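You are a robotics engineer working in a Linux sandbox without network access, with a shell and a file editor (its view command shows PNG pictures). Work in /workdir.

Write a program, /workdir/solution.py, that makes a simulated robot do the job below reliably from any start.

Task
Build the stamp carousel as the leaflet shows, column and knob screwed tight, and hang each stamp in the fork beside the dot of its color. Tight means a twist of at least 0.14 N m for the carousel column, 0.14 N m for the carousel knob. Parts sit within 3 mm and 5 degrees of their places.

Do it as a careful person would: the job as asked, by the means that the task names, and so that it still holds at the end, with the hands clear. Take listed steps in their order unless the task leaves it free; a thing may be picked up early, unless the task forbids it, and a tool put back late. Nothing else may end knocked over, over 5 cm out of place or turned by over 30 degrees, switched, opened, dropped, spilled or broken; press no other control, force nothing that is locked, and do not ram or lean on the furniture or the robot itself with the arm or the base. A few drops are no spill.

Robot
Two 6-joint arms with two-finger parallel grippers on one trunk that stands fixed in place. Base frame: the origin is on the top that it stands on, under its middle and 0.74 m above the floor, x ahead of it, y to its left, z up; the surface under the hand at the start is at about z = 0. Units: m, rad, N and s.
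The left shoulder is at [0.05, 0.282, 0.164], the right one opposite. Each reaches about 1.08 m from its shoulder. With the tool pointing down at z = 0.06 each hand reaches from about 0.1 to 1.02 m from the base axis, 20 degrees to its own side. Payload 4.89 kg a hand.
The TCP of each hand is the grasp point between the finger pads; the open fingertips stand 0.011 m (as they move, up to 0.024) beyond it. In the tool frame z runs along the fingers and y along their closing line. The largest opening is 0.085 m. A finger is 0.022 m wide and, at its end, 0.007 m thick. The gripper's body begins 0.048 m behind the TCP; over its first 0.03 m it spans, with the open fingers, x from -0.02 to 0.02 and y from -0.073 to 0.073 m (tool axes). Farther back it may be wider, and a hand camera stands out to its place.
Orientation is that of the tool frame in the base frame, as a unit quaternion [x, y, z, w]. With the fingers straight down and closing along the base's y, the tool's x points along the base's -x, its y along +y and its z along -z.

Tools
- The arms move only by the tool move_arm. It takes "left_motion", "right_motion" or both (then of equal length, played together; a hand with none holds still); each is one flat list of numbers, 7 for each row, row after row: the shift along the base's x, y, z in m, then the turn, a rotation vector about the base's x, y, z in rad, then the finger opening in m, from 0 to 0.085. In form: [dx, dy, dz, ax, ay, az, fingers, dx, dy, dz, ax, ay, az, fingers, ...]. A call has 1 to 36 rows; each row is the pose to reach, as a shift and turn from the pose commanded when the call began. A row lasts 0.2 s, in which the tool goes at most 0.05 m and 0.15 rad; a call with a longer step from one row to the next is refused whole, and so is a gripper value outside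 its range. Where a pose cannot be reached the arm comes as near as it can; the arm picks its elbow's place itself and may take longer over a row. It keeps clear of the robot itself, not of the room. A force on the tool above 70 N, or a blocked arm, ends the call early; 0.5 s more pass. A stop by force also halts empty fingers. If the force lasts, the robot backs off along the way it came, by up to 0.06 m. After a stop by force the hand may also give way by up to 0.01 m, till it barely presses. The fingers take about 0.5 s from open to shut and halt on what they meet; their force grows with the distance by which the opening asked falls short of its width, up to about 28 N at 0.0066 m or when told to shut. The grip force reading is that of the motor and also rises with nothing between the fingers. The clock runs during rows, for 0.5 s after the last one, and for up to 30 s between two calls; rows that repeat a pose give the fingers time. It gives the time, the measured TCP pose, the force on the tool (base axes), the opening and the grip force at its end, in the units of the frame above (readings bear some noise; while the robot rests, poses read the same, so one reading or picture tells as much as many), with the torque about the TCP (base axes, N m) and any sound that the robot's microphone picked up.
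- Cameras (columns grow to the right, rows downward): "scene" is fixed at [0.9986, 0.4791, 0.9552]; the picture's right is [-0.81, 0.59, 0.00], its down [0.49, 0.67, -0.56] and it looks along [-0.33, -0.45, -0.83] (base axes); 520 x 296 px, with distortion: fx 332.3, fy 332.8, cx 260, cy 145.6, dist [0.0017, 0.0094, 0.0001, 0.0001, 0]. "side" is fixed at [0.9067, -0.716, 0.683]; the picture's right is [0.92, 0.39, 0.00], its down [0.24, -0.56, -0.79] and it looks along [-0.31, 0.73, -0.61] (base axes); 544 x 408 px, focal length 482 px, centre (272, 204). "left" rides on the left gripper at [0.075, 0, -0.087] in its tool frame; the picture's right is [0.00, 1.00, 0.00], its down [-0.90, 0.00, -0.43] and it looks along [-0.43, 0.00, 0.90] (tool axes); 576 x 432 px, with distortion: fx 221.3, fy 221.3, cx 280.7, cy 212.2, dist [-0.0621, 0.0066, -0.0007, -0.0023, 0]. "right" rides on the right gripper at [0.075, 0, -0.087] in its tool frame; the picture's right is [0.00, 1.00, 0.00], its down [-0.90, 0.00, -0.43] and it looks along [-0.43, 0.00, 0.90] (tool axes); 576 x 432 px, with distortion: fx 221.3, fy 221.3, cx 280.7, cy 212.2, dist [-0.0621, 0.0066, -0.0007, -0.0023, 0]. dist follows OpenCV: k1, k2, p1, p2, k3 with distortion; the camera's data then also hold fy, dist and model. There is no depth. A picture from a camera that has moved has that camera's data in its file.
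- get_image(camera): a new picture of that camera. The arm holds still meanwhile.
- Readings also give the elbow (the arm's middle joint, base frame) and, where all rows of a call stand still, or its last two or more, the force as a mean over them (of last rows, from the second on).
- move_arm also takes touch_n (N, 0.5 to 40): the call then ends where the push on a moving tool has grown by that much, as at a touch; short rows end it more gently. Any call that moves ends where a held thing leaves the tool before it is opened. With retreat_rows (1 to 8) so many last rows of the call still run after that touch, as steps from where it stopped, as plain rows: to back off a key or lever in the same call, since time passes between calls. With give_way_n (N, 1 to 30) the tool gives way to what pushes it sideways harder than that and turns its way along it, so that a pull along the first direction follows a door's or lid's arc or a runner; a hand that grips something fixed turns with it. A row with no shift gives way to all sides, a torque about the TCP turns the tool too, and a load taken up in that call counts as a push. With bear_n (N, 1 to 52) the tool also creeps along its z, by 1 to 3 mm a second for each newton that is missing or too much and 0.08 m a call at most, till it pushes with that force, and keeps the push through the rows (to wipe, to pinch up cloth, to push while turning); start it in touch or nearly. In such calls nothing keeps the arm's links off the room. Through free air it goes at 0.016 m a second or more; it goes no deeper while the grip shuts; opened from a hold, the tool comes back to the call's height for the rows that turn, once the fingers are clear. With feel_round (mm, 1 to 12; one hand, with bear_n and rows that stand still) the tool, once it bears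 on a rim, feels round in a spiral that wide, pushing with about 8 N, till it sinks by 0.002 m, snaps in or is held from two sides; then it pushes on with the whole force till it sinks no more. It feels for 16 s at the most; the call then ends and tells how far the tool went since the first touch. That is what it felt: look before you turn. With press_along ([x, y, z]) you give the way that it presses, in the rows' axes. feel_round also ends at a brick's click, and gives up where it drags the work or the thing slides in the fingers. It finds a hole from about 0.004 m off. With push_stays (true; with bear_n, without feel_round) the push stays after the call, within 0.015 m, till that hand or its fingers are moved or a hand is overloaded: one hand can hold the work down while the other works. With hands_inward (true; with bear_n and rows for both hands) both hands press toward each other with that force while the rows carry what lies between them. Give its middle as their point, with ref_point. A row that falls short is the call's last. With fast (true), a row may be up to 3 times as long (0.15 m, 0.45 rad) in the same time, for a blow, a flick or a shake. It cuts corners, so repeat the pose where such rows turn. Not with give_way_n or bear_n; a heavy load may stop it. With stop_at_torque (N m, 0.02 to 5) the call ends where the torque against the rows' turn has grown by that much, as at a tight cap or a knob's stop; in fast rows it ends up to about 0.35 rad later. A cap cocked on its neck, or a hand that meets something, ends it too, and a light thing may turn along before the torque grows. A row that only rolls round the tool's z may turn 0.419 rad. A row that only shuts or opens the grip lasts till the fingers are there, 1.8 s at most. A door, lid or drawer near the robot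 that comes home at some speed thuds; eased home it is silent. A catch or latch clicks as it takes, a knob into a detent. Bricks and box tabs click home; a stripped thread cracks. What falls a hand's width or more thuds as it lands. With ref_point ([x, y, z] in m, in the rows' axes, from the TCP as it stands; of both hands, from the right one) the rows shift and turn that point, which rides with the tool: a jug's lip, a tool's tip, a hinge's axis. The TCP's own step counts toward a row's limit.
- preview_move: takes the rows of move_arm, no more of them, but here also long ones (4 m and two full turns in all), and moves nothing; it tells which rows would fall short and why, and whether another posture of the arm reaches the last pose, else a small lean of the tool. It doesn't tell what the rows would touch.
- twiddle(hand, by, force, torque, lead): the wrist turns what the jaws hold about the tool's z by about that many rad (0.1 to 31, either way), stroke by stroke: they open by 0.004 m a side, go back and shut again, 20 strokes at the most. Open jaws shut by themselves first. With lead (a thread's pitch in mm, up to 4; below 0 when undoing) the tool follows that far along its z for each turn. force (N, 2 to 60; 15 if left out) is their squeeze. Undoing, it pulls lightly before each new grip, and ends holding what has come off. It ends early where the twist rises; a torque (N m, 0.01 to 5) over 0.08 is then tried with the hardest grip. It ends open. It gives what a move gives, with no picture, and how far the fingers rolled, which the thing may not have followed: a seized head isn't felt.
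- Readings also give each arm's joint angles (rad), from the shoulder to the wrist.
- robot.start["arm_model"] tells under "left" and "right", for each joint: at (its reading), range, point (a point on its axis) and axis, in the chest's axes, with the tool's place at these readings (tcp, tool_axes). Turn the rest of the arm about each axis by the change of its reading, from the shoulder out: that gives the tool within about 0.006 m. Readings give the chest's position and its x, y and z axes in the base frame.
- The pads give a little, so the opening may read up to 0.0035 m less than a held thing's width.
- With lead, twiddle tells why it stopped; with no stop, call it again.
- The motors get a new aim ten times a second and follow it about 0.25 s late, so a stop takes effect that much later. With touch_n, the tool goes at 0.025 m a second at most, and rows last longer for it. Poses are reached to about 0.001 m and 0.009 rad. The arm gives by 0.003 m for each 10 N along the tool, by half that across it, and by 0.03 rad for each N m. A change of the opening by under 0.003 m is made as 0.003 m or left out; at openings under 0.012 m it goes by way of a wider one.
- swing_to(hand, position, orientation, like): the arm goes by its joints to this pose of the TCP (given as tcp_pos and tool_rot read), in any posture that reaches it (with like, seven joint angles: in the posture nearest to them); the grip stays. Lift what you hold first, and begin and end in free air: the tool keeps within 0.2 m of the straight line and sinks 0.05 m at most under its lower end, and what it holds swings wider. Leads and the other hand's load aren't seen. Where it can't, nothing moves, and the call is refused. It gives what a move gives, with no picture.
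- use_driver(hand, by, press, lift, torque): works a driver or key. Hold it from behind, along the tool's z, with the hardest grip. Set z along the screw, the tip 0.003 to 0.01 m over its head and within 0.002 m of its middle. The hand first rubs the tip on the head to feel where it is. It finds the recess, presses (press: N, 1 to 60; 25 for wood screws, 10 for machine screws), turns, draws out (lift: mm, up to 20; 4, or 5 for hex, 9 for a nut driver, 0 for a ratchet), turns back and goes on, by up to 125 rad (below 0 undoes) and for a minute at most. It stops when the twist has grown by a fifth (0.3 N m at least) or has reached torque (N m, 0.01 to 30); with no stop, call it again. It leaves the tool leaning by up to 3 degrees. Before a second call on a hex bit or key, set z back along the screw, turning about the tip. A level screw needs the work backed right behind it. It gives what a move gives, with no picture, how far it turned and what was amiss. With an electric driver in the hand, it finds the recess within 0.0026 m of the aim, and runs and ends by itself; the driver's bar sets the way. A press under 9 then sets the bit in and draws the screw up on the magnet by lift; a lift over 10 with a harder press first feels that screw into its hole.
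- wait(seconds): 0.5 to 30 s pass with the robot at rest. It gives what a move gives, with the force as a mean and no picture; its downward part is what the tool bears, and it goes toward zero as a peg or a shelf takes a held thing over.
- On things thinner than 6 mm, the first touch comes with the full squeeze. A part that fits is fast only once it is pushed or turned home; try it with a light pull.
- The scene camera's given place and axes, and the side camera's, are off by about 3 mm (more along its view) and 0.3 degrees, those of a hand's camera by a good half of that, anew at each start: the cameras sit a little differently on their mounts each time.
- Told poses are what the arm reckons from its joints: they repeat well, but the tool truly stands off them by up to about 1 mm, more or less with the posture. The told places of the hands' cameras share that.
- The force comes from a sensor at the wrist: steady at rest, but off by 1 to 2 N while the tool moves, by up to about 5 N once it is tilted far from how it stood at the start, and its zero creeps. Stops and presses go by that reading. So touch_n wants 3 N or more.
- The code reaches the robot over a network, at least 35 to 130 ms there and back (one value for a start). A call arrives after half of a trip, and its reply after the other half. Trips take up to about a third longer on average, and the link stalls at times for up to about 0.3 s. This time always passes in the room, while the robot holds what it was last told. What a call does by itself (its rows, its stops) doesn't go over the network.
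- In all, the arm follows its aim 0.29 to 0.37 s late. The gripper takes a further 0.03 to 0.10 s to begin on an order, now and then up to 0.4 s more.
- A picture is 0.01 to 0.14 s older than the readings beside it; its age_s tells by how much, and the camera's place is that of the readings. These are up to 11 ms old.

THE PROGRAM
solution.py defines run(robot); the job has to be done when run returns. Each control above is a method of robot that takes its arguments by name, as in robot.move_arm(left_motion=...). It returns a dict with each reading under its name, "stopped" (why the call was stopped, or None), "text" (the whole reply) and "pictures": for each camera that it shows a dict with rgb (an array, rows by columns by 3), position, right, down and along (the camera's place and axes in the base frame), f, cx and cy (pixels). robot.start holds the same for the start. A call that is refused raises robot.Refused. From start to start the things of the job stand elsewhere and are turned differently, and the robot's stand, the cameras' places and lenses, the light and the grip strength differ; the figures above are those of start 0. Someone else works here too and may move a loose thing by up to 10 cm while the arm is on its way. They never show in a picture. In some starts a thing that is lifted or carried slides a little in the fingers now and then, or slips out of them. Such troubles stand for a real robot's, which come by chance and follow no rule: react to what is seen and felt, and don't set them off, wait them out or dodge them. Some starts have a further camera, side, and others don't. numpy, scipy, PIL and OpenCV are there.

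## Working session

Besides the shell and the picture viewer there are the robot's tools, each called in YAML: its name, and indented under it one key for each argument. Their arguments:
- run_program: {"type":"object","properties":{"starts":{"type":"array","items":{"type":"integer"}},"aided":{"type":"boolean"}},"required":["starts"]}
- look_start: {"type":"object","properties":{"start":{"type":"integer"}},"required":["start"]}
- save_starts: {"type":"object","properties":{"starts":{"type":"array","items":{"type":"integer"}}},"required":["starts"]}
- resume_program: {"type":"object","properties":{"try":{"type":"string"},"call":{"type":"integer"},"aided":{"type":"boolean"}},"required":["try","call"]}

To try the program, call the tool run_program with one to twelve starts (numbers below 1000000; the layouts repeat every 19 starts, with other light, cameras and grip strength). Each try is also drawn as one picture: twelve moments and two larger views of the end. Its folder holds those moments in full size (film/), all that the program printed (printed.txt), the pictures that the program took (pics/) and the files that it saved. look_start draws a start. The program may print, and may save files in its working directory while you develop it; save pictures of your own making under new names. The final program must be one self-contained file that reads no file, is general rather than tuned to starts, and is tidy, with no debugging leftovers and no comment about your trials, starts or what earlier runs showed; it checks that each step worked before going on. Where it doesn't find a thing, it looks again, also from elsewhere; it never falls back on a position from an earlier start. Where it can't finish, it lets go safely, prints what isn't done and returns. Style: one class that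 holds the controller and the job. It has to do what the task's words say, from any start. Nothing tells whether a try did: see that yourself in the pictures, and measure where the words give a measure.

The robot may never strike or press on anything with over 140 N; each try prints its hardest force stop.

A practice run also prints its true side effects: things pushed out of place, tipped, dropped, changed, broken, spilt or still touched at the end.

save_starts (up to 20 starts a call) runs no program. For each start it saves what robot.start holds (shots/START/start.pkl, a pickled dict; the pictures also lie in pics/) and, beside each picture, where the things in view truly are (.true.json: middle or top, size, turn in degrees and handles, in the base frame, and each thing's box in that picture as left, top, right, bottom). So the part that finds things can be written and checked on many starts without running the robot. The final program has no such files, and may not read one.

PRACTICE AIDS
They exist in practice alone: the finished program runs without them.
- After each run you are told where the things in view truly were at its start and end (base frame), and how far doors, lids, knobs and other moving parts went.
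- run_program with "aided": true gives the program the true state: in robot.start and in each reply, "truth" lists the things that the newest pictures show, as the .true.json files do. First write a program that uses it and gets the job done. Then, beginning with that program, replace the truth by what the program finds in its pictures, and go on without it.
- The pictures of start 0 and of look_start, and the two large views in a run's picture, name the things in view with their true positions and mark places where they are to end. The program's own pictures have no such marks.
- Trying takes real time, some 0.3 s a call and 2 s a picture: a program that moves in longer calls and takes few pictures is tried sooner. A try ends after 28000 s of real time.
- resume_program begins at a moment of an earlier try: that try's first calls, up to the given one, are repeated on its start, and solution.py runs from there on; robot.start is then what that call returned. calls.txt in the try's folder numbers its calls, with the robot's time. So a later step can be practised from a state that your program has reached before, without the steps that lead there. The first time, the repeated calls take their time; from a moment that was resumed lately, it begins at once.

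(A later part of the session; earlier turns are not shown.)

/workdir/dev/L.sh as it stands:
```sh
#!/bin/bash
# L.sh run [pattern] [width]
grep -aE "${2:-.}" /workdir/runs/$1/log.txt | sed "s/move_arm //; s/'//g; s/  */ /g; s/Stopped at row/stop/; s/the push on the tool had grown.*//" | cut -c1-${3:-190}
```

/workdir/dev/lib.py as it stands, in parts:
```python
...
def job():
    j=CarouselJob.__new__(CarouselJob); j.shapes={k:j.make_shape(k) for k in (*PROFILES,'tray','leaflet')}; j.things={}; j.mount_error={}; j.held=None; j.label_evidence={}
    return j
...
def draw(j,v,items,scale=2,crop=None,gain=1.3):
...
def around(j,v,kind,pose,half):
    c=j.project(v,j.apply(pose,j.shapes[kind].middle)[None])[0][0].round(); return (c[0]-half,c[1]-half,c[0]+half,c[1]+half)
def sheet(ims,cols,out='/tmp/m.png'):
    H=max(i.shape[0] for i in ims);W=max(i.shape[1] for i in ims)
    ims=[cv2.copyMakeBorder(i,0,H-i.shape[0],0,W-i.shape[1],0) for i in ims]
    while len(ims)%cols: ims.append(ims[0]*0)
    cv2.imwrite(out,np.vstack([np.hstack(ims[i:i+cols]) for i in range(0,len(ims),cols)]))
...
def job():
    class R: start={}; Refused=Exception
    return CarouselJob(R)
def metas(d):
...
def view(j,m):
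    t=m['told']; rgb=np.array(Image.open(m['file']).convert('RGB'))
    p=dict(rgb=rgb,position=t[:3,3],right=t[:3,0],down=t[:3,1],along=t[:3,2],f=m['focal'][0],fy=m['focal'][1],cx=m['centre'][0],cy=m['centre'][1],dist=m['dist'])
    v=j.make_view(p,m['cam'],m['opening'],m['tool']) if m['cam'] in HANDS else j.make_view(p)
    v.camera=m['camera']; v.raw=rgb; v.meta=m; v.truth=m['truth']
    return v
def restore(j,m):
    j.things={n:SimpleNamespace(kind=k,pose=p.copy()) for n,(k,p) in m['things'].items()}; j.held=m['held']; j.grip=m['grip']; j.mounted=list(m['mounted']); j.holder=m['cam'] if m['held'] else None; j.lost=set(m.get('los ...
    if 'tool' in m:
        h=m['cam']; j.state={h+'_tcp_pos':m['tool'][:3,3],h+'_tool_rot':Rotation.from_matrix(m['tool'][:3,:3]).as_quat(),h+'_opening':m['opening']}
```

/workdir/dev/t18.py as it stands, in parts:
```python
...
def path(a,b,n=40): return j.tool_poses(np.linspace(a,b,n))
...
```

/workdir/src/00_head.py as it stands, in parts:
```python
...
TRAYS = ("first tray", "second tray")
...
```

```bash
cd /workdir; dev/L.sh 032_start124 '^\[(23[3-9]|24[0-9]|25[0-9]|26[0-9]|27[0-3]) ' 230; cat dev/hooks.py | head -120; ls runs/032_start124 runs/032_start124/film
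```

```text
[233 722] took True [0.92] 0.0296
[235 727] DROP knob [0.487 0.162 0.211]
[236 728] SLID knob [ 0.3 -0.2 16. ] -> [-102.8 15.9 191.4] tilt 23 open 0.0401
[236 728] l {} z=0.2108 F [ 0.3 -0.1 -1.1] Mz 0.01 w 0.0401 | left 
[237 730] SETBACK RuntimeError(the knob slipped out of the fingers)
[237 730] recover
[243 742] track wheel True 2 0.81 mv3.0 wheel d=(1.5,0.0,z0.0) yaw-0.0 tilt0.1/0
[243 742] STEP mount knob
[248 753] track knob True 2 0.65 [0.83 0.56] mv7.8 knob d=(1.8,1.1,-0.3) tilt4.7/23
[248 753] take left knob [58. 0.] room 0.01
[254 767] took True [0.6] 0.0299
[258 774] grip [0.78 0.91] [-0.7 -0.9 -0.1] [-0. -0. -0.] knob d=(1.5,1.4,0.4) tilt0.2/19
[258 774] track wheel True 1 0.80 mv0.1 wheel d=(1.5,-0.0,z0.0) yaw0.0 tilt0.0/0
[260 780] l {touch_n: 4} z=0.1431 F [-0.5 -0.6 -0.3] Mz 0.0 w 0.0299 | row 17: the force on the tool changed by as much as was asked left 
[261 783] l {bear_n: 8, feel_round: 4} z=0.1363 F [ 0.4 -0.3 -0.3] Mz 0.01 w 0.0296 | row 2: it sank and bears again, or is held from two sides left 
[262 785] l {touch_n: 4} z=0.1364 F [-0.1 -0.6 -0.4] Mz 0.01 w 0.0296 | row 4: the force on the tool changed by as much as was asked left 
[263 790] l {bear_n: 3} z=0.1360 F [-0.5 -4.3 0.9] Mz 0.01 w 0.0296 | left 
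[264 792] l {touch_n: 3} z=0.1361 F [ 0.1 -1.5 -0.9] Mz 0.0 w 0.0296 | row 6: the force on the tool changed by as much as was asked left 
[264 792] thread True z=0.1111 -> 0.1108 knob d=(1.5,2.4,0.1) tilt0.2/19
[266 795] screw_in knob
[268 797] track wheel True 1 0.81 mv0.1 wheel d=(1.5,-0.1,z0.0) yaw-0.0 tilt0.1/0
[270 864] twiddle l {hand: left, by: 18, force: 20, torque: 0.1, lead: 1.05} z=0.1386 F [-0.4 -0.9 -1.2] Mz 0.01 w 0.0445 | fingers rolled: 17.994 strokes: 7
[271 926] twiddle l {hand: left, by: 18, force: 20, torque: 0.1, lead: 1.05} z=0.1394 F [-0.2 -0.9 -1.9] Mz 0.0 w 0.0449 | fingers rolled: 16.755 strokes: 6
[272 988] twiddle l {hand: left, by: 18, force: 20, torque: 0.1, lead: 1.05} z=0.1427 F [-0.1 -1.1 -1.6] Mz 0.0 w 0.0449 | fingers rolled: 15.708 strokes: 6
[273 1028] twiddle l {hand: left, by: 18, force: 20, torque: 0.1, lead: 1.05} z=0.1503 F [-0.3 -0.8 -1.3] Mz 0.01 w 0.0 | the grip shut on nothing fingers rolled: 6.283 strokes: 3 stopped: the grip shut on nothing


import pickle, time, copy, traceback, re
NAMES=dict(paid='red',copy='blue',draft='yellow',posted='green',entered='white',overdue='orange',filed='purple',void='black')
def tname(n):
    w=n.split()
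    return w[1] if w[0]=='carousel' else (n if len(w)<2 or w[1]=='tray' else NAMES.get(w[0],n))
class Spy:
    def __init__(s,robot): s.r=robot; s.start=robot.start; s.Refused=robot.Refused; s.n=0; s.T={}; s.f=open('log.txt','a'); s.t=0; s.fresh={}; s.inhand=None; s.P=[]
    def log(s,*a): print(f'[{s.n} {s.t:.0f}]',*a,file=s.f,flush=True)
    def watch(s,r):
        j=s.j; now={tname(t['name']):t for t in r.get('truth') or []}
        for n,t in now.items():
            o=s.T.get(n)
            if n==j.held:
                if 'left_tcp_pos' not in r: continue
                h=j.holder; T=j.pose(r[h+'_tcp_pos'],Rotation.from_quat(r[h+'_tool_rot']).as_rotvec()); c=(t['centre']-T[:3,3])@T[:3,:3]*1000
                if s.inhand is None or s.inhand[0]!=n or np.linalg.norm(c-s.inhand[1])>2.5:
                    if s.inhand and s.inhand[0]==n: s.log('  SLID',n,s.inhand[1].round(1),'->',c.round(1),'tilt',t['tilt'],'open',r[h+'_opening'])
                    s.inhand=(n,c)
            elif o and not (s.inhand and s.inhand[0]==n) and (np.linalg.norm(np.subtract(t['centre'],o['centre']))>(.012 if n in FORKS and n in j.mounted or n in SEATS and n in j.mounted else .004) or abs(t['tilt']-o['tilt'])>10):
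                s.log('  MOVED',n,o['centre'],'->',t['centre'],'yaw',o['yaw'],t['yaw'],'tilt',t['tilt'])
        if s.inhand and s.inhand[0]!=j.held and s.inhand[0] in now: s.inhand=None
        s.T.update(now); s.fresh=now
    def __getattr__(s,k):
        def call(**kw):
            r=getattr(s.r,k)(**kw); s.n+=1; s.t=r.get('time',s.t)
            try: s.watch(r)
            except Exception as e: s.log('hook',repr(e))
            o={a:b for a,b in kw.items() if 'motion' not in a and a!='ref_point'}
            if k!='get_image' and (r.get('stopped') or set(o)-{'touch_n'} or 'sound' in r['text'].lower() or 'reach' in r['text'] or 'leant' in r['text'] or 'hear' in r['text']):
                h=kw.get('hand') or ('left' if 'left_motion' in kw else 'right')
                extra=' '.join(l for l in r['text'].split('\n') if not l.startswith(('left_','right_','time','chest','truth')))
                extra=re.sub('joints allow a turn.*','',extra)
                s.log('   ',k,h[0],o,'z=%.4f'%r[h+'_tcp_pos'][2],'F',np.round(r[h+'_ft_force'],1),'Mz',r[h+'_moment'][2],'w',r[h+'_opening'],'|',re.sub(r'; the commanded.*|stopped in | \((left|right) hand\)','',str(r.get('stopped') or ''))[:70],extra[:330])
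            return r
        return call
class Dev(CarouselJob):
    def __init__(s,robot):
        super().__init__(Spy(robot)); s.meta=[]; s.log=s.robot.log; s.robot.j=s
    def photograph(s,cam):
        v=super().photograph(cam)
        m=dict(cam=cam,call=s.robot.n,tag=[f.name for f in traceback.extract_stack() if f.name in vars(CarouselJob)][1:],truth=s.robot.fresh,held=s.held,grip=s.grip,mounted=list(s.mounted),lost=set(s.lost),tints=dict(s.tints),mount_error=dict(s.mount_error),
               things={n:(t.kind,t.pose.copy()) for n,t in s.things.items()},told=v.told,camera=v.camera,focal=v.focal,centre=v.centre,dist=v.dist)
        if cam in HANDS: m.update(tool=s.tool(cam),opening=s.opening(cam))
        with open('meta.pkl','ab') as f: pickle.dump(m,f)
        return v
    def err(s,n):
        if n not in s.things: return ''
        t=s.robot.fresh.get(n) or s.robot.T.get(n)
        if n in TRAYS: t=min([t for k,t in s.robot.T.items() if 'tray' in k] or [None],key=lambda t:t and np.linalg.norm(s.middle(n)-t['centre']))
        if not t: return ''
        P=s.things[n].pose; d=(s.middle(n)-t['centre'])*1000; o=f'{n} d=({d[0]:.1f},{d[1]:.1f}'
        o+=f',z{(P[2,3]-t["foot_top_z"][0])*1000:.1f})' if t['tilt']<10 else f',{d[2]:.1f})'
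        if s.things[n].kind in('stamp','wheel'): o+=f' yaw{s.wrap(s.bearing(P[:3,0])-t["yaw"]*DEG)/DEG:.1f}'
        return o+f' tilt{np.degrees(np.arccos(min(1,P[2,2]))):.1f}/{t["tilt"]}'+('' if n in s.robot.fresh else ' OLD')
    def fit(s,*a,**k):
        r=super().fit(*a,**k); s.scores=getattr(s,'scores',[])+[r[1]]; return r
    def settle(s,*a,**k):
        r=super().settle(*a,**k); s.ss=getattr(s,'ss',[])+[r[1]]; return r
    def track(s,n,v,*a):
        s.ss=[]; b=s.middle(n); r=super().track(n,v,*a); mv=np.linalg.norm(s.middle(n)-b)*1000
        if n=='wheel' and 'wheel' in s.robot.fresh and abs(s.wrap(s.bearing(s.things[n].pose[:3,0])-s.robot.fresh[n]['yaw']*DEG))>.2: s.log('  WRONG DOTS')
        if len(s.ss)>1 or mv>3 or not r or traceback.extract_stack()[-2].name!='track_others':
            s.log('  track',n,r,len(v),f'{s.ss[0]:.2f}',np.round(sorted(s.ss[1:])[::-1][:2],2) if s.ss[1:] else '',f'mv{mv:.1f}',s.err(n))
        return r
    def track_others(s,n,v):
        b=set(s.lost); super().track_others(n,v)
        for o in s.lost-b: s.log('  LOST',o,s.err(o))
    def has_its_colour(s,n,v):
        t=s.handle_tint(n,v); d={c:np.linalg.norm((t-s.tints[c])*(.35,1,1)) for c in FORKS}; own=d.pop(n); r=super().has_its_colour(n,v)
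        if not r or own>min(d.values()): s.log('  COLOUR',n,r,round(own,2),round(min(d.values()),2))
        return r
    def check_grip(s,v):
        s.scores=[]; g=s.grip; super().check_grip(v); D=s.grip@np.linalg.inv(g)
        s.log('  grip',np.round(s.scores[:1]+sorted(s.scores[1:])[-1:],2),((s.grip-g)[:3,3]*1000).round(1),(Rotation.from_matrix(D[:3,:3]).as_rotvec()/DEG).round(1),s.err(s.held))
    def register(s,names,*a):
        s.ss=[]; super().register(names,*a); s.log('  register',a[0],np.round(sorted(s.ss)[::-1][:len(names)+2],2))
    def calibrate(s,h,v):
        super().calibrate(h,v); e=s.mount_error[h]; s.log('  calib',h,len(v),(e[:3,3]*1000).round(1),(Rotation.from_matrix(e[:3,:3]).as_rotvec()/DEG).round(2),s.err('foot'))
    def take(s,h,n,g,*a):
        s.log('take',h,n,(s.stances(h,g)[3:5]/DEG).round(),'room',s.room(h,n,g[None])[0].round(4)); s.scores=[]; r=super().take(h,n,g,*a); s.log('  took',r,np.round(s.scores,2),s.opening(h)); return r
    def stalls(s,h,*a):
        y=s.stances(h,s.tool(h))[3]; r=super().stalls(h,*a); s.log('  stalls',r,a[-1],f'turned {(y-s.stances(h,s.tool(h))[3])/DEG:.1f} open Mz',s.state[h+'_moment'][2],[(n,s.robot.T[n]['yaw']) for n in ('foot','column','knob') if n in s.robot.fresh]); return r
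    def follow(s,h,g,o):
        n=len(s.snags[h]); r=super().follow(h,g,o)
        if len(s.snags[h])>n: s.log('  SNAG',h,s.stances(h,s.tool(h)).round(3),'goal',s.stances(h,g).round(3))
        return r
    def thread_holds(s):
        z=s.things[s.held].pose[2,3]; e=s.err(s.held); r=super().thread_holds(); s.log('  thread',r,f'z={z:.4f} -> {s.things[s.held].pose[2,3]:.4f}',e); return r
    def hangs_well(s,c,lee):
        r=super().hangs_well(c,lee); W=s.hanging(c); o=(s.middle(c)-s.apply(W,s.shapes['stamp'].middle))@W[:3,:3]*1000; tw=s.wrap(s.bearing(s.things[c].pose[:3,0])-s.bearing(W[:3,0]))/DEG
        x=''; t,w=s.robot.T.get(c),s.robot.T.get('wheel')
        if t and w:
            d=np.subtract(t['centre'],w['centre']); a=(w['yaw']+45*FORKS.index(c))*DEG
            x=f'TRUE out {d@s.heading(a)*1000-66:.1f} side {d@s.heading(a+90*DEG)*1000:.1f} z {t["centre"][2]} yaw {s.wrap(t["yaw"]*DEG-a-90*DEG)/DEG:.1f} tilt {t["tilt"]}'
        s.log('  HANGS' if r else '  AMISS',c,f'out {-o[1]:.1f} side {o[0]:.1f} up {o[2]:.1f} yaw {tw:.1f} tilt {np.degrees(np.arccos(min(1,s.things[c].pose[2,2]))):.1f}',x); return r
    def persevere(s,step,*a):
        def logged(*a):
            s.log('STEP',step.__name__,*a)
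            try: step(*a)
            except Exception as e: s.log('SETBACK',repr(e)); raise
        r=super().persevere(logged,*a)
        if step.__name__=='survey':
            s.log('  ','; '.join(s.err(n) for n in s.things)); pickle.dump({n:(t.kind,t.pose) for n,t in s.things.items()},open('things.pkl','wb'))
        return r
    def recover(s):
        s.log('recover')
        try: super().recover()
        except Exception as e: s.log('SETBACK in recover',repr(e)); raise
for _n in ('seek','put_down','make_room','shift_leaflet','screw_in','tighten','set_right'):
    def _w(_n=_n):
        def f(s,*a): s.log(_n,*[x for x in a if isinstance(x,str)]); return getattr(CarouselJob,_n)(s,*a)
        return f
    setattr(Dev,_n,_w())
def resumed(robot,d,call):
    j=Dev(robot); M=[]
    with open(f'/workdir/runs/{d}/meta.pkl','rb') as f:
        while True:
            try: M.append(pickle.load(f))
runs/032_start124:
calls.txt
film
film.png
log.txt
meta.pkl
pics
printed.txt
solution.py
things.pkl

runs/032_start124/film:
00_0s.png
01_41s.png
02_74s.png
03_118s.png
04_165s.png
05_230s.png
06_295s.png
07_420s.png
08_583s.png
09_864s.png
10_1044s.png
11_1198s.png
```

```bash
cd /workdir; cat dev/lib.py | head -70; cat dev/t47.py; python - <<'E'
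import sys; sys.path.insert(0,'dev')
from lib import *
M=metas('032_start124')
for m in M:
    if 236<=m['call']<=285: print(m['call'],m['cam'],m['tag'][-3:],{k:v for k,v in m['truth'].get('knob',{}).items() if k in('centre','tilt','yaw','foot_top_z','size')})
E
```

```text
import glob,pickle,numpy as np,cv2,time,os
from types import SimpleNamespace
src=''.join(open(f).read() for f in sorted(glob.glob('/workdir/src/[0-8]*.py')))
os.makedirs(f'/tmp/b{os.getpid()}',exist_ok=True); open(f'/tmp/b{os.getpid()}/built.py','w').write(src)
import sys; sys.path.insert(0,f'/tmp/b{os.getpid()}')
from built import *
NAMES=dict(paid='red',copy='blue',draft='yellow',posted='green',entered='white',overdue='orange',filed='purple',void='black')
MOUNT=np.eye(4); MOUNT[:3,3]=[.075,0,-.087]; a=np.array([-.4234,0,.906]); MOUNT[:3,:3]=np.c_[[0,1,0],np.cross(a,[0,1,0]),a]
def job():
    j=CarouselJob.__new__(CarouselJob); j.shapes={k:j.make_shape(k) for k in (*PROFILES,'tray','leaflet')}; j.things={}; j.mount_error={}; j.held=None; j.label_evidence={}
    return j
def tname(n):
    w=n.split()
    return w[1] if w[0]=='carousel' else (n if w[1]=='tray' else NAMES[w[0]])
def loadview(j,f,opening=.085):
    r=pickle.load(open(f,'rb')); c,p=list(r['pictures'].items())[0]
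    if c in HANDS:
        v=j.make_view(p); tool=r['tool'] if 'tool' in r else v.told@np.linalg.inv(MOUNT)
        v=j.make_view(p,c,r.get('opening',opening),tool); v.tool=tool
    else: v=j.make_view(p)
    v.raw=p['rgb']; v.truth={tname(t['name']):t for t in r.get('truth',[])}; v.file=f
    return v
def draw(j,v,items,scale=2,crop=None,gain=1.3):
    im=(255*(v.raw[:,:,::-1]/255.)**(1/gain)).astype(np.uint8)
    im=cv2.resize(im,None,fx=scale,fy=scale,interpolation=cv2.INTER_CUBIC)
    cs,_=cv2.findContours(cv2.resize(v.free,None,fx=scale,fy=scale,interpolation=cv2.INTER_NEAREST),cv2.RETR_LIST,cv2.CHAIN_APPROX_SIMPLE); cv2.drawContours(im,cs,-1,(255,128,0),1)
    for name,kind,pose in items:
        P,T=j.outline(kind,pose,v.camera[:3,3])
        if not len(P): continue
        s=j.in_sight(v,P,name); uv=(j.project(v,P[s])[0]+.5)*scale-.5
        for u in uv: cv2.circle(im,(int(u[0]*16),int(u[1]*16)),12,(255,0,255) if kind!='stamp' else (255,255,0),-1,cv2.LINE_AA,4)
    if crop is not None:
        x0,y0,x1,y1=[int(c*scale) for c in crop]; im=cv2.copyMakeBorder(im,2000,2000,2000,2000,0)[y0+2000:y1+2000,x0+2000:x1+2000]
    return im.copy()
def around(j,v,kind,pose,half):
    c=j.project(v,j.apply(pose,j.shapes[kind].middle)[None])[0][0].round(); return (c[0]-half,c[1]-half,c[0]+half,c[1]+half)
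def sheet(ims,cols,out='/tmp/m.png'):
    H=max(i.shape[0] for i in ims);W=max(i.shape[1] for i in ims)
    ims=[cv2.copyMakeBorder(i,0,H-i.shape[0],0,W-i.shape[1],0) for i in ims]
    while len(ims)%cols: ims.append(ims[0]*0)
    cv2.imwrite(out,np.vstack([np.hstack(ims[i:i+cols]) for i in range(0,len(ims),cols)]))
from PIL import Image
def loadrun(j,d,tags=None,cam=None):
    meta=pickle.load(open(f'/workdir/runs/{d}/meta.pkl','rb'))
    files=[f for f in sorted(glob.glob(f'/workdir/runs/{d}/pics/*.png'),key=lambda f:int(os.path.basename(f).split('_')[0])) if not os.path.basename(f).startswith('000')]
    assert len(files)>=len(meta),(len(files),len(meta))
    V=[]; T={}
    for m,f in zip(meta,files):
        tr={tname(t['name']):t for t in m['truth'] or []}; T.update(tr)
        if tags and m['tag'] not in tags or cam and m['cam']!=cam: continue
        p=dict(m['picture'],rgb=np.array(Image.open(f).convert('RGB')))
        v=j.make_view(p,m['cam'],m['opening'],m['tool']) if m['cam'] in HANDS else j.make_view(p)
        v.raw=p['rgb']; v.truth=tr; v.tag=m['tag']; v.meta=m; v.file=f; v.known=dict(T); V.append(v)
    return V,T
import json
def layout(s):
    T={}
    for f in glob.glob(f'/workdir/shots/{s}/pics/*.true.json'):
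        for t in json.load(open(f))['things']: T[tname(t['name'])]=t
    return T
def tpose(j,t): return j.pose((*t['centre'][:2],t['foot_top_z'][0]),t['yaw']*DEG*UP)
def calib(j,V,T,verbose=False):
    for h in HANDS:
        F=[v for v in V if v.hand==h and v.tag=='foot']
        if len(F)<4: continue
        keep=j.things; j.things={'foot':SimpleNamespace(kind='foot',pose=tpose(j,T['foot']))}
        j.calibrate(h,F); e=j.mount_error[h]
        for v in V:
            if v.hand==h: v.camera=v.told@e
        j.foot=getattr(j,'foot',{}); j.foot[h]=j.things['foot'].pose
from lib import *
ims=[]
for run,k in (('029_start124',0),('029_start124',1),('029_start130',0)):
    j=job(); M=metas(run); i=[i for i,m in enumerate(M) if 'take' in m['tag']][k]
    for m in (M[i-2],M[i-1],M[i]):
        restore(j,m); j.things['column'].pose=M[i]['things']['column'][1]; v=view(j,m); P=j.things['column'].pose
        ims.append(cv2.resize(draw(j,v,[('column','column',P)],3,around(j,v,'column',P,75)),(400,400)))
    print(run,m['call'],j.stances(m['cam'],m['tool']).round(3),P[:3,3].round(4),P[:3,2].round(3))
sheet(ims,3)
240 left ['look_round', 'view_of', 'photograph'] {'centre': [0.476, 0.265, 0.019], 'size': [0.03, 0.03, 0.02], 'yaw': -64.0, 'tilt': 23, 'foot_top_z': [0.002, 0.035]}
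243 left ['look_round', 'view_of', 'photograph'] {'centre': [0.476, 0.265, 0.019], 'size': [0.03, 0.03, 0.02], 'yaw': -64.0, 'tilt': 23, 'foot_top_z': [0.002, 0.035]}
245 left ['look_round', 'view_of', 'photograph'] {'centre': [0.476, 0.265, 0.019], 'size': [0.03, 0.03, 0.02], 'yaw': -64.0, 'tilt': 23, 'foot_top_z': [0.002, 0.035]}
248 left ['look_round', 'view_of', 'photograph'] {'centre': [0.476, 0.265, 0.019], 'size': [0.03, 0.03, 0.02], 'yaw': -64.0, 'tilt': 23, 'foot_top_z': [0.002, 0.035]}
251 left ['take', 'take', 'photograph'] {'centre': [0.476, 0.265, 0.019], 'size': [0.03, 0.03, 0.02], 'yaw': -64.0, 'tilt': 23, 'foot_top_z': [0.002, 0.035]}
258 left ['seat', 'hover', 'photograph'] {'centre': [0.486, 0.049, 0.156], 'size': [0.03, 0.03, 0.02], 'yaw': -63.0, 'tilt': 19, 'foot_top_z': [0.14, 0.173]}
268 left ['reach_round', 'hover', 'photograph'] {'centre': [0.485, 0.05, 0.116], 'size': [0.03, 0.03, 0.02], 'yaw': -113.0, 'tilt': 0, 'foot_top_z': [0.106, 0.126]}
278 left ['look_round', 'view_of', 'photograph'] {'centre': [0.484, 0.05, 0.116], 'size': [0.03, 0.03, 0.02], 'yaw': -133.0, 'tilt': 0, 'foot_top_z': [0.106, 0.126]}
281 left ['look_round', 'view_of', 'photograph'] {'centre': [0.484, 0.05, 0.116], 'size': [0.03, 0.03, 0.02], 'yaw': -133.0, 'tilt': 0, 'foot_top_z': [0.106, 0.126]}
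284 left ['reach_round', 'hover', 'photograph'] {'centre': [0.484, 0.05, 0.116], 'size': [0.03, 0.03, 0.02], 'yaw': -133.0, 'tilt': 0, 'foot_top_z': [0.106, 0.126]}
```

```bash
cd /workdir; cat > dev/t48.py <<'E'
from lib import *
ims=[]
j=job(); M=metas('032_start124')
for m in M:
    if m['call'] in (245,248,251,258,268,278,281,284):
        restore(j,m); v=view(j,m); P=j.things['knob'].pose
        ims.append(cv2.resize(draw(j,v,[],4,around(j,v,'knob',P,45)),(330,330)))
sheet(ims,4)
E
cd dev; python t48.py
```

```text
(no output)
```

View /tmp/m.png

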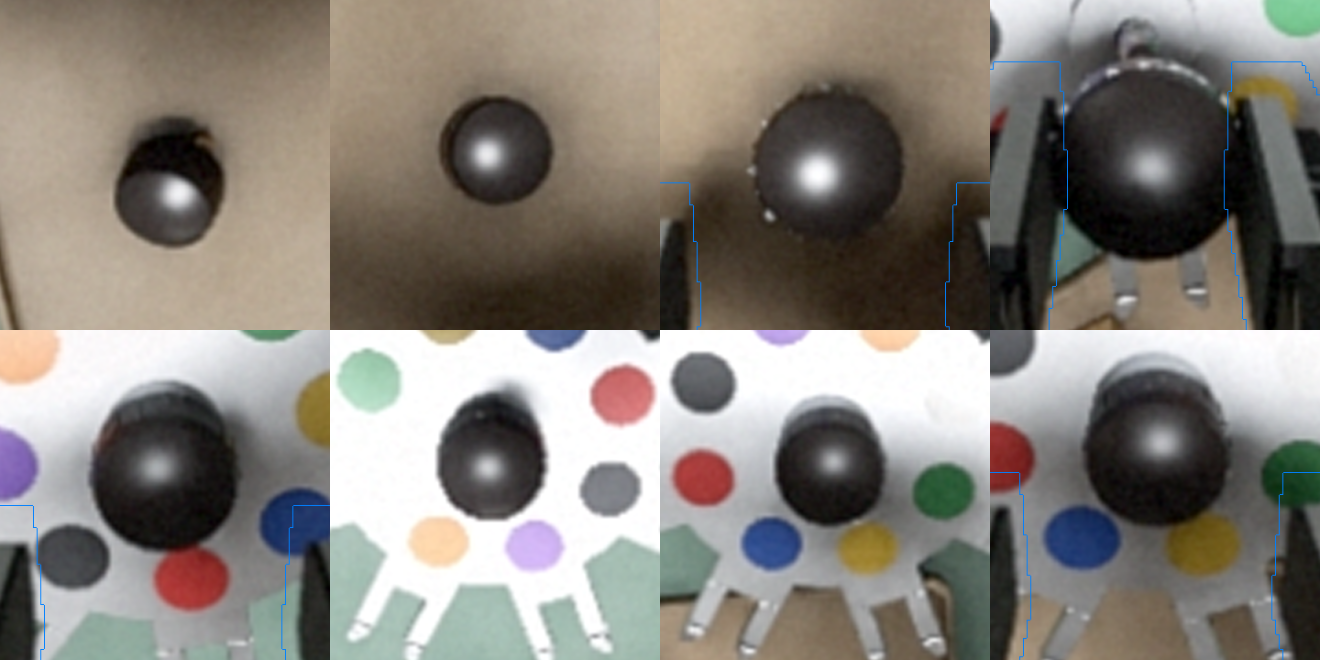

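```bash
cd /workdir; cat src/00_head* src/05_class* src/25_recognition*
```

```text
"""Builds the stamp carousel and hangs each stamp in the fork beside the dot of its colour.

Poses are 4 x 4 matrices in the base frame. A stance is a pose of the tool written as
(x, y, z, yaw, tilt, roll): at yaw 0 the hand's camera looks ahead, and a positive tilt leans
the hand forward, so that its camera comes on top. A step that goes wrong raises RuntimeError
and is tried again from a fresh look.
"""
import itertools
from types import SimpleNamespace

import cv2
import numpy as np
from scipy.optimize import linear_sum_assignment
from scipy.sparse.csgraph import dijkstra
from scipy.spatial.transform import Rotation

MM = 0.001
DEG = np.pi / 180
UP = np.array([0.0, 0.0, 1.0])
HANDS = ("left", "right")
TRAYS = ("first tray", "second tray")

# The leaflet: the dots round the wheel (counter-clockwise from above) and the order of hanging.
COLOURS = {"yellow": (210, 185, 55), "green": (70, 160, 100), "white": (230, 230, 230), "orange": (230, 130, 60),
           "purple": (95, 60, 160), "black": (35, 35, 40), "red": (205, 55, 55), "blue": (50, 105, 210)}
FORKS = tuple(COLOURS)
HANGING_ORDER = ("red", "yellow", "white", "purple", "blue", "green", "orange", "black")

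# The round portions of the parts, as (radius, height) in mm from the bottom up.
PROFILES = {
    "foot": [(65.7, 0), (65.7, 8.5), (48, 14), (16, 20), (3.3, 20), (3.3, 31)],
    "column": [(14, 0), (14, 14), (7.7, 14), (7.7, 70.5), (3.9, 70.5), (3.9, 87.5), (3.5, 87.5), (3.5, 96.5)],
    "wheel": [(13.6, 5.7), (13.6, 16)],
    "knob": [(14.8, 0), (14.8, 12.8), (11.5, 17.5), (6, 20)],
    "stamp": [(4.2, 18), (4.2, 35.5), (11.5, 47.5), (12, 55), (11.3, 61.5), (9.5, 66), (4, 68)],
}
# Where the fingers take a part: its width there, and the heights that the fingertips may go down to.
GRIPS = {"column": (0.016, (0.036, 0.031, 0.046, 0.056, 0.062)), "wheel": (0.027, (0.006,)),
         "knob": (0.030, (0.002,)), "stamp": (0.024, (0.045,))}
HUB_FLATS = (np.arange(8) + 0.5) * 45 * DEG
# The heights of a part's underside as it meets its pin, when it has slipped on, and when it is home.
SEATS = {"column": (0.031, 0.025, 0.020), "wheel": (0.1165, 0.090, 0.090), "knob": (0.1165, 0.114, 0.107)}
THREAD_PITCH = {"column": 1.25, "knob": 1.05}
# Where the fingers take a part to tighten it: its width there, the fingertips' height and the hand's lean.
TIGHTENING_GRIPS = {"column": (0.028, 0.0025, -32 * DEG), "knob": (0.030, 0.003, 0)}
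HANGING_RADIUS = 0.0662
OVER_THE_LIPS = 0.012
TRAY_FLOOR = 0.004
LEAFLET_TOP = ((0, 0.056, 0.265), (-30 * DEG, 0, 0))

WIDE_OPEN = 0.085
SPARE_OPENING = 0.014
SHOULDER = (0.06, 0.42, 0.163)
CAMERA = (0.075, 0, -0.087)
OPPONENTS = np.float32([[1 / 3, 1.2, 0.5], [1 / 3, -1.2, 0.5], [1 / 3, 0, -1]])
WOOD_HUE = (0.4, 1)
FAINT_EDGE = 0.05
# How far a guess at a pose may be off, along x, y and z and about them, for a thing that
# stands level, that rocks on its seat, that may lie anyhow, or that has slid in the fingers.
LEVEL = (0.01, 0.01, 1e-5, 1e-5, 1e-5, 0.2)
ROCKING = (0.01, 0.01, 1e-5, 0.005, 0.005, 0.2)
LOOSE = (0.01, 0.01, 0.002, 0.06, 0.06, 0.2)
SLID = (0.004, 0.002, 0.004, 0.005, 0.1, 0.1)
GOOD_FIT = {"foot": 0.4, "column": 0.37, "wheel": 0.4, "knob": 0.53, "stamp": 0.44, "tray": 0.4, "leaflet": 0.25}


class CarouselJob:
    """Finds the parts with the hands' cameras, builds the carousel and hangs the stamps."""

    def __init__(self, robot):
        self.robot = robot
        self.state = robot.start
        self.shapes = {kind: self.make_shape(kind) for kind in (*PROFILES, "tray", "leaflet", "stand")}
        self.things = {}
        self.mounted = []
        self.lost = set()
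        self.tints = {}
        self.held = self.holder = self.grip = self.taken_from = None
        self.leaflet_home, self.leaflet_berth, self.leaflet_shifts = None, 0.002, 0
        self.mount_error = {}
        self.fingers = {hand: WIDE_OPEN for hand in HANDS}
        self.parked = set()
        self.snags = {hand: [] for hand in HANDS}
        self.misses = []

    # ------------------------------------------------------------------ recognising the things

    def rests(self, name, kind):
        """The ways in which a thing may rest, with its middle over the origin."""
        symmetry = {"foot": 1, "column": 1, "knob": 1, "wheel": 15, "stamp": 12, "tray": 60, "leaflet": 90}[kind]
        span = {"wheel": 45, "stamp": 180, "tray": 180}.get(kind, 360) * DEG
        rests = list(self.spins(symmetry, span))
        if name in self.mounted:
            return [self.pose(self.things[name].pose[2, 3] * UP) @ rest for rest in rests]
        lying = []
        if kind == "column":
            lying = [self.pose((-0.048, 0, 0.0145), (0, pitch * DEG, 0)) for pitch in (95, 89)]
        elif kind == "stamp" and name in self.lost:
            lying = [self.pose((0, 0.034, 0.0115), (89 * DEG, 0, 0)), self.pose((-0.034, 0, 0.022), (0, 102 * DEG, 0))]
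        elif kind == "knob" and name in self.lost:
            lying = [self.pose((-0.01, 0, 0.015), (0, 90 * DEG, 0))]
        rests += [spin @ rest for rest in lying for spin in self.spins(48)]
        return [self.pose((0, 0, 0.002 if kind in GRIPS else 0)) @ rest for rest in rests]

    def settle(self, name, kind, guess, views, reach=0.004):
        """Fits a thing that is at rest. It is taken to stand level on the ground unless the views say otherwise."""
        if name in self.mounted:
            return self.fit(name, kind, guess, views, LOOSE if kind == "stamp" and len(views) > 1 else ROCKING, reach)
        if kind in GRIPS and len(views) > 1:
            loose, score = self.fit(name, kind, guess, views, LOOSE, reach)
            if loose[2, 2] < np.cos(15 * DEG):
                return loose, score
            middle = self.apply(loose, self.shapes[kind].middle)
            guess = self.pose((*middle[:2], self.ground(middle)), self.bearing(loose[:3, 0]) * UP)
            level = self.fit(name, kind, guess, views, LEVEL, reach)
            return level if level[1] > score - 0.1 else (loose, score)
        return self.fit(name, kind, guess, views, LEVEL, reach)

    def overlaps(self, name, kind, pose):
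        """Whether a thing at this pose would stick in the robot's stand, or in another thing that isn't its seat."""
        hull = self.apply(pose, self.shapes[kind].hull)
        if self.distances("stand", np.eye(4), hull + 0.04 * UP).min() < -0.015:
            return True
        core = (hull + hull.mean(0)) / 2
        joined = ("foot", *self.mounted)
        return any(self.distances(thing.kind, thing.pose, core).min() < -0.002 for other, thing in self.things.items()
                   if other not in (name, *self.lost) and thing.kind != "tray"
                   and not (name in joined and other in joined and thing.kind != kind))

    def share_seen(self, name, kind, pose, view):
        points, _ = self.outline(kind, pose, view.camera[:3, 3])
        return self.in_sight(view, points, name).mean() if len(points) else 0.0

    def search(self, name, kind, views, centre, reach, count=10):
        """Rows of (score, pose), the best first, for where a thing may be within reach of a centre."""
        found = []
        for guess in self.candidates(name, kind, self.rests(name, kind), views, centre, reach, count):
            if kind in GRIPS and name not in self.mounted:
                guess[2, 3] += self.ground(guess[:3, 3]) - 0.002
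            pose, score = self.settle(name, kind, guess, views, 0.004 if kind in GRIPS else 0.012)
            score *= min(1.0, 2 * np.mean([self.share_seen(name, kind, pose, view) for view in views]))
            if score > GOOD_FIT[kind] and not self.overlaps(name, kind, pose):
                found.append((score, pose))
        return sorted(found, key=lambda row: -row[0])

    def shown(self, name, views):
        """The views that show most of a thing, from nearby."""
        thing = self.things[name]
        return [view for view in views if np.linalg.norm(self.middle(name) - view.camera[:3, 3]) < 0.42
                and self.share_seen(name, thing.kind, thing.pose, view) > 0.4]

    def track(self, name, views, reach=0.14, centre=None):
        """Corrects a thing's pose from new views, and seeks it within reach if it has gone. Tells whether it is there."""
        thing = self.things[name]
        pose, score = self.settle(name, thing.kind, thing.pose, views)
        score *= not self.overlaps(name, thing.kind, pose)
        if score < GOOD_FIT[thing.kind] + 0.1 or name in self.lost:
            found = self.search(name, thing.kind, views, self.middle(name) if centre is None else centre, reach)
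            if found and found[0][0] > score + 0.05:
                score, pose = found[0]
        if score < GOOD_FIT[thing.kind]:
            return False
        self.relocate(name, self.turn_to_dots(pose, views) if name == "wheel" else pose)
        return True

    def relocate(self, name, pose):
        """Gives a thing a new pose. What is mounted on the carousel goes along with its anchor."""
        before = self.things[name].pose
        if name == self.anchor():
            shift = self.pose((*(pose - before)[:2, 3], 0))
            for other in ("foot", *self.mounted):
                self.things[other].pose = (pose @ np.linalg.inv(before) if other in FORKS else shift) @ self.things[other].pose
        self.things[name].pose = pose

    def anchor(self):
        """The part by which the carousel is best seen."""
        return "wheel" if "wheel" in self.mounted else "foot"

    def track_others(self, name, views):
        """Follows the carousel, and the loose parts that have plainly left their places, as far as the views show them."""
        if name != self.anchor() and self.shown(self.anchor(), views):
            self.track(self.anchor(), views)
        for other, thing in self.things.items():
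            if thing.kind in GRIPS and other not in (name, self.held, *self.mounted):
                good = self.shown(other, views)
                if good and self.settle(other, thing.kind, thing.pose, good)[1] < 0.75 * GOOD_FIT[thing.kind]:
                    self.lost.add(other)
                    found = self.search(other, thing.kind, views, self.middle(other), 0.14)
                    if found and found[0][0] > GOOD_FIT[thing.kind] + 0.08:
                        thing.pose = found[0][1]

    def tint(self, name, views, points):
        """The middling colour at these points of a thing, as a brightness and two hues."""
        values = [self.sample(view.image, self.project(view, points)[0])[self.in_sight(view, points, name)] for view in views]
        values = np.vstack(values)
        return np.median(values, 0) if len(values) else np.full(3, np.nan)

    def handle_tint(self, name, views):
        handle = self.heading(np.arange(12) * 30 * DEG) * 0.007 + 0.056 * UP
        return self.tint(name, self.shown(name, views) or views, self.apply(self.things[name].pose, handle))

    @staticmethod
    def likeness(tints):
        """How well each of these tints goes with each of the leaflet's colours, whatever the cast and the glare."""
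        wanted = np.log(np.array(list(COLOURS.values())) + 25) @ OPPONENTS
        return np.nan_to_num(tints - np.nanmean(tints, 0)) @ (wanted - wanted.mean(0)).T

    def sort_stamps(self, views):
        """Names the stamps after the colours of their handles."""
        stamps = [self.things[name] for name in FORKS]
        tints = np.array([self.handle_tint(name, views) for name in FORKS])
        for stamp, colour in zip(*linear_sum_assignment(self.likeness(tints), maximize=True)):
            self.things[FORKS[colour]], self.tints[FORKS[colour]] = stamps[stamp], tints[stamp]

    def has_its_colour(self, name, views):
        """Whether the stamp that was seen is the named one. If it is another, the two change places."""
        tint = self.handle_tint(name, views)
        loose = [name, *(colour for colour in FORKS if colour not in self.mounted)]
        colour = min(loose, key=lambda colour: np.linalg.norm((tint - self.tints[colour]) * (0.35, 1, 1)) * (0.4 if colour == name else 1))
        if colour != name:
            self.things[name], self.things[colour] = self.things[colour], self.things[name]
            self.lost = self.lost - {colour} | {name}
        return colour == name

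    def turn_to_dots(self, pose, views):
        """The same pose of the wheel, with its x towards the first of the leaflet's dots; in doubt, as it was."""
        dot = self.heading(np.arange(8) * 45 * DEG) * 0.004 + (0.0388, 0, 0.0057)
        forks = pose @ self.spins(8)
        likeness = self.likeness(np.array([self.tint("wheel", views, self.apply(fork, dot)) for fork in forks]))
        as_before = forks[:, :3, 0] @ self.things["wheel"].pose[:3, 0] > np.cos(22.5 * DEG)
        return forks[np.argmax([np.trace(np.roll(likeness, -first, 0)) for first in range(8)] + 0.9 * as_before)]

    def turn_to_label(self, name, views):
        """Turns a stamp's pose so that its label is on the side of -y. Tells whether both long sides were seen."""
        stamp, sides = self.things[name], []
        for side in (-1, 1):
            points = self.apply(stamp.pose, [(x * MM, side * 0.0112, z * MM) for x in range(-15, 16, 3) for z in (8, 10, 12)])
            facing = [view for view in views if side * stamp.pose[:3, 1] @ self.unit(view.camera[:3, 3] - points[16]) > 0.2]
            sides.append(self.tint(name, facing, points)[1:] @ WOOD_HUE if facing else np.nan)
        top = self.apply(stamp.pose, [(x * MM, y * MM, 0.018) for x in (-18, -15, 15, 18) for y in (-7, 0, 7)])
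        undecided = self.tint(name, views, top)[1:] @ WOOD_HUE + 0.09
        if np.argmin(np.where(np.isnan(sides), undecided, sides)):
            stamp.pose = stamp.pose @ self.pose(turn=np.pi * UP)
        return not np.isnan(sides).any()
```

```bash
cd /workdir; dev/L.sh 032_start118 '^\[(11[3-9]|12[0-9]|13[0-9]|14[0-9]) ' 200; python - <<'E'
import sys,pickle; sys.path.insert(0,'dev')
from lib import *
j=job(); M=metas('032_start124'); m=[m for m in M if m['call']==245][0]; restore(j,m)
for n in TRAYS: print(n, (np.linalg.inv(j.things[n].pose)@[.476,.265,0,1]).round(3))
E
```

```text
[113 370] took True [0.79] 0.0256
[116 378] DROP wheel [0.546 0.064 0.177]
[117 380] SLID wheel [ 1.5 -0. 21.9] -> [ 1.9 4. 57.6] tilt 52 open 0.0357
[118 381] SETBACK RuntimeError(the wheel slipped out of the fingers)
[118 381] recover
[122 396] MOVED wheel [0.548, 0.068, 0.119] -> [0.544, 0.063, 0.098] yaw 118.0 137.0 tilt 0
[126 403] track foot False 2 0.29 [0.17 0.16] mv0.0 foot d=(1.6,1.7,z-0.0) tilt0.0/0
[126 403] seek foot
[134 418] track foot False 4 0.37 [0.22 0.16] mv0.0 foot d=(1.6,1.7,z-0.0) tilt0.0/0
[139 430] track foot True 2 0.53 mv3.4 foot d=(-1.7,1.1,z0.0) tilt0.0/0
[144 441] track foot False 2 0.30 [0.2 0.17] mv0.0 foot d=(-1.7,1.1,z0.0) tilt0.0/0
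[144 441] seek foot
first tray [0.516 0.058 0.    1.   ]
second tray [-0.01   0.087  0.     1.   ]
```

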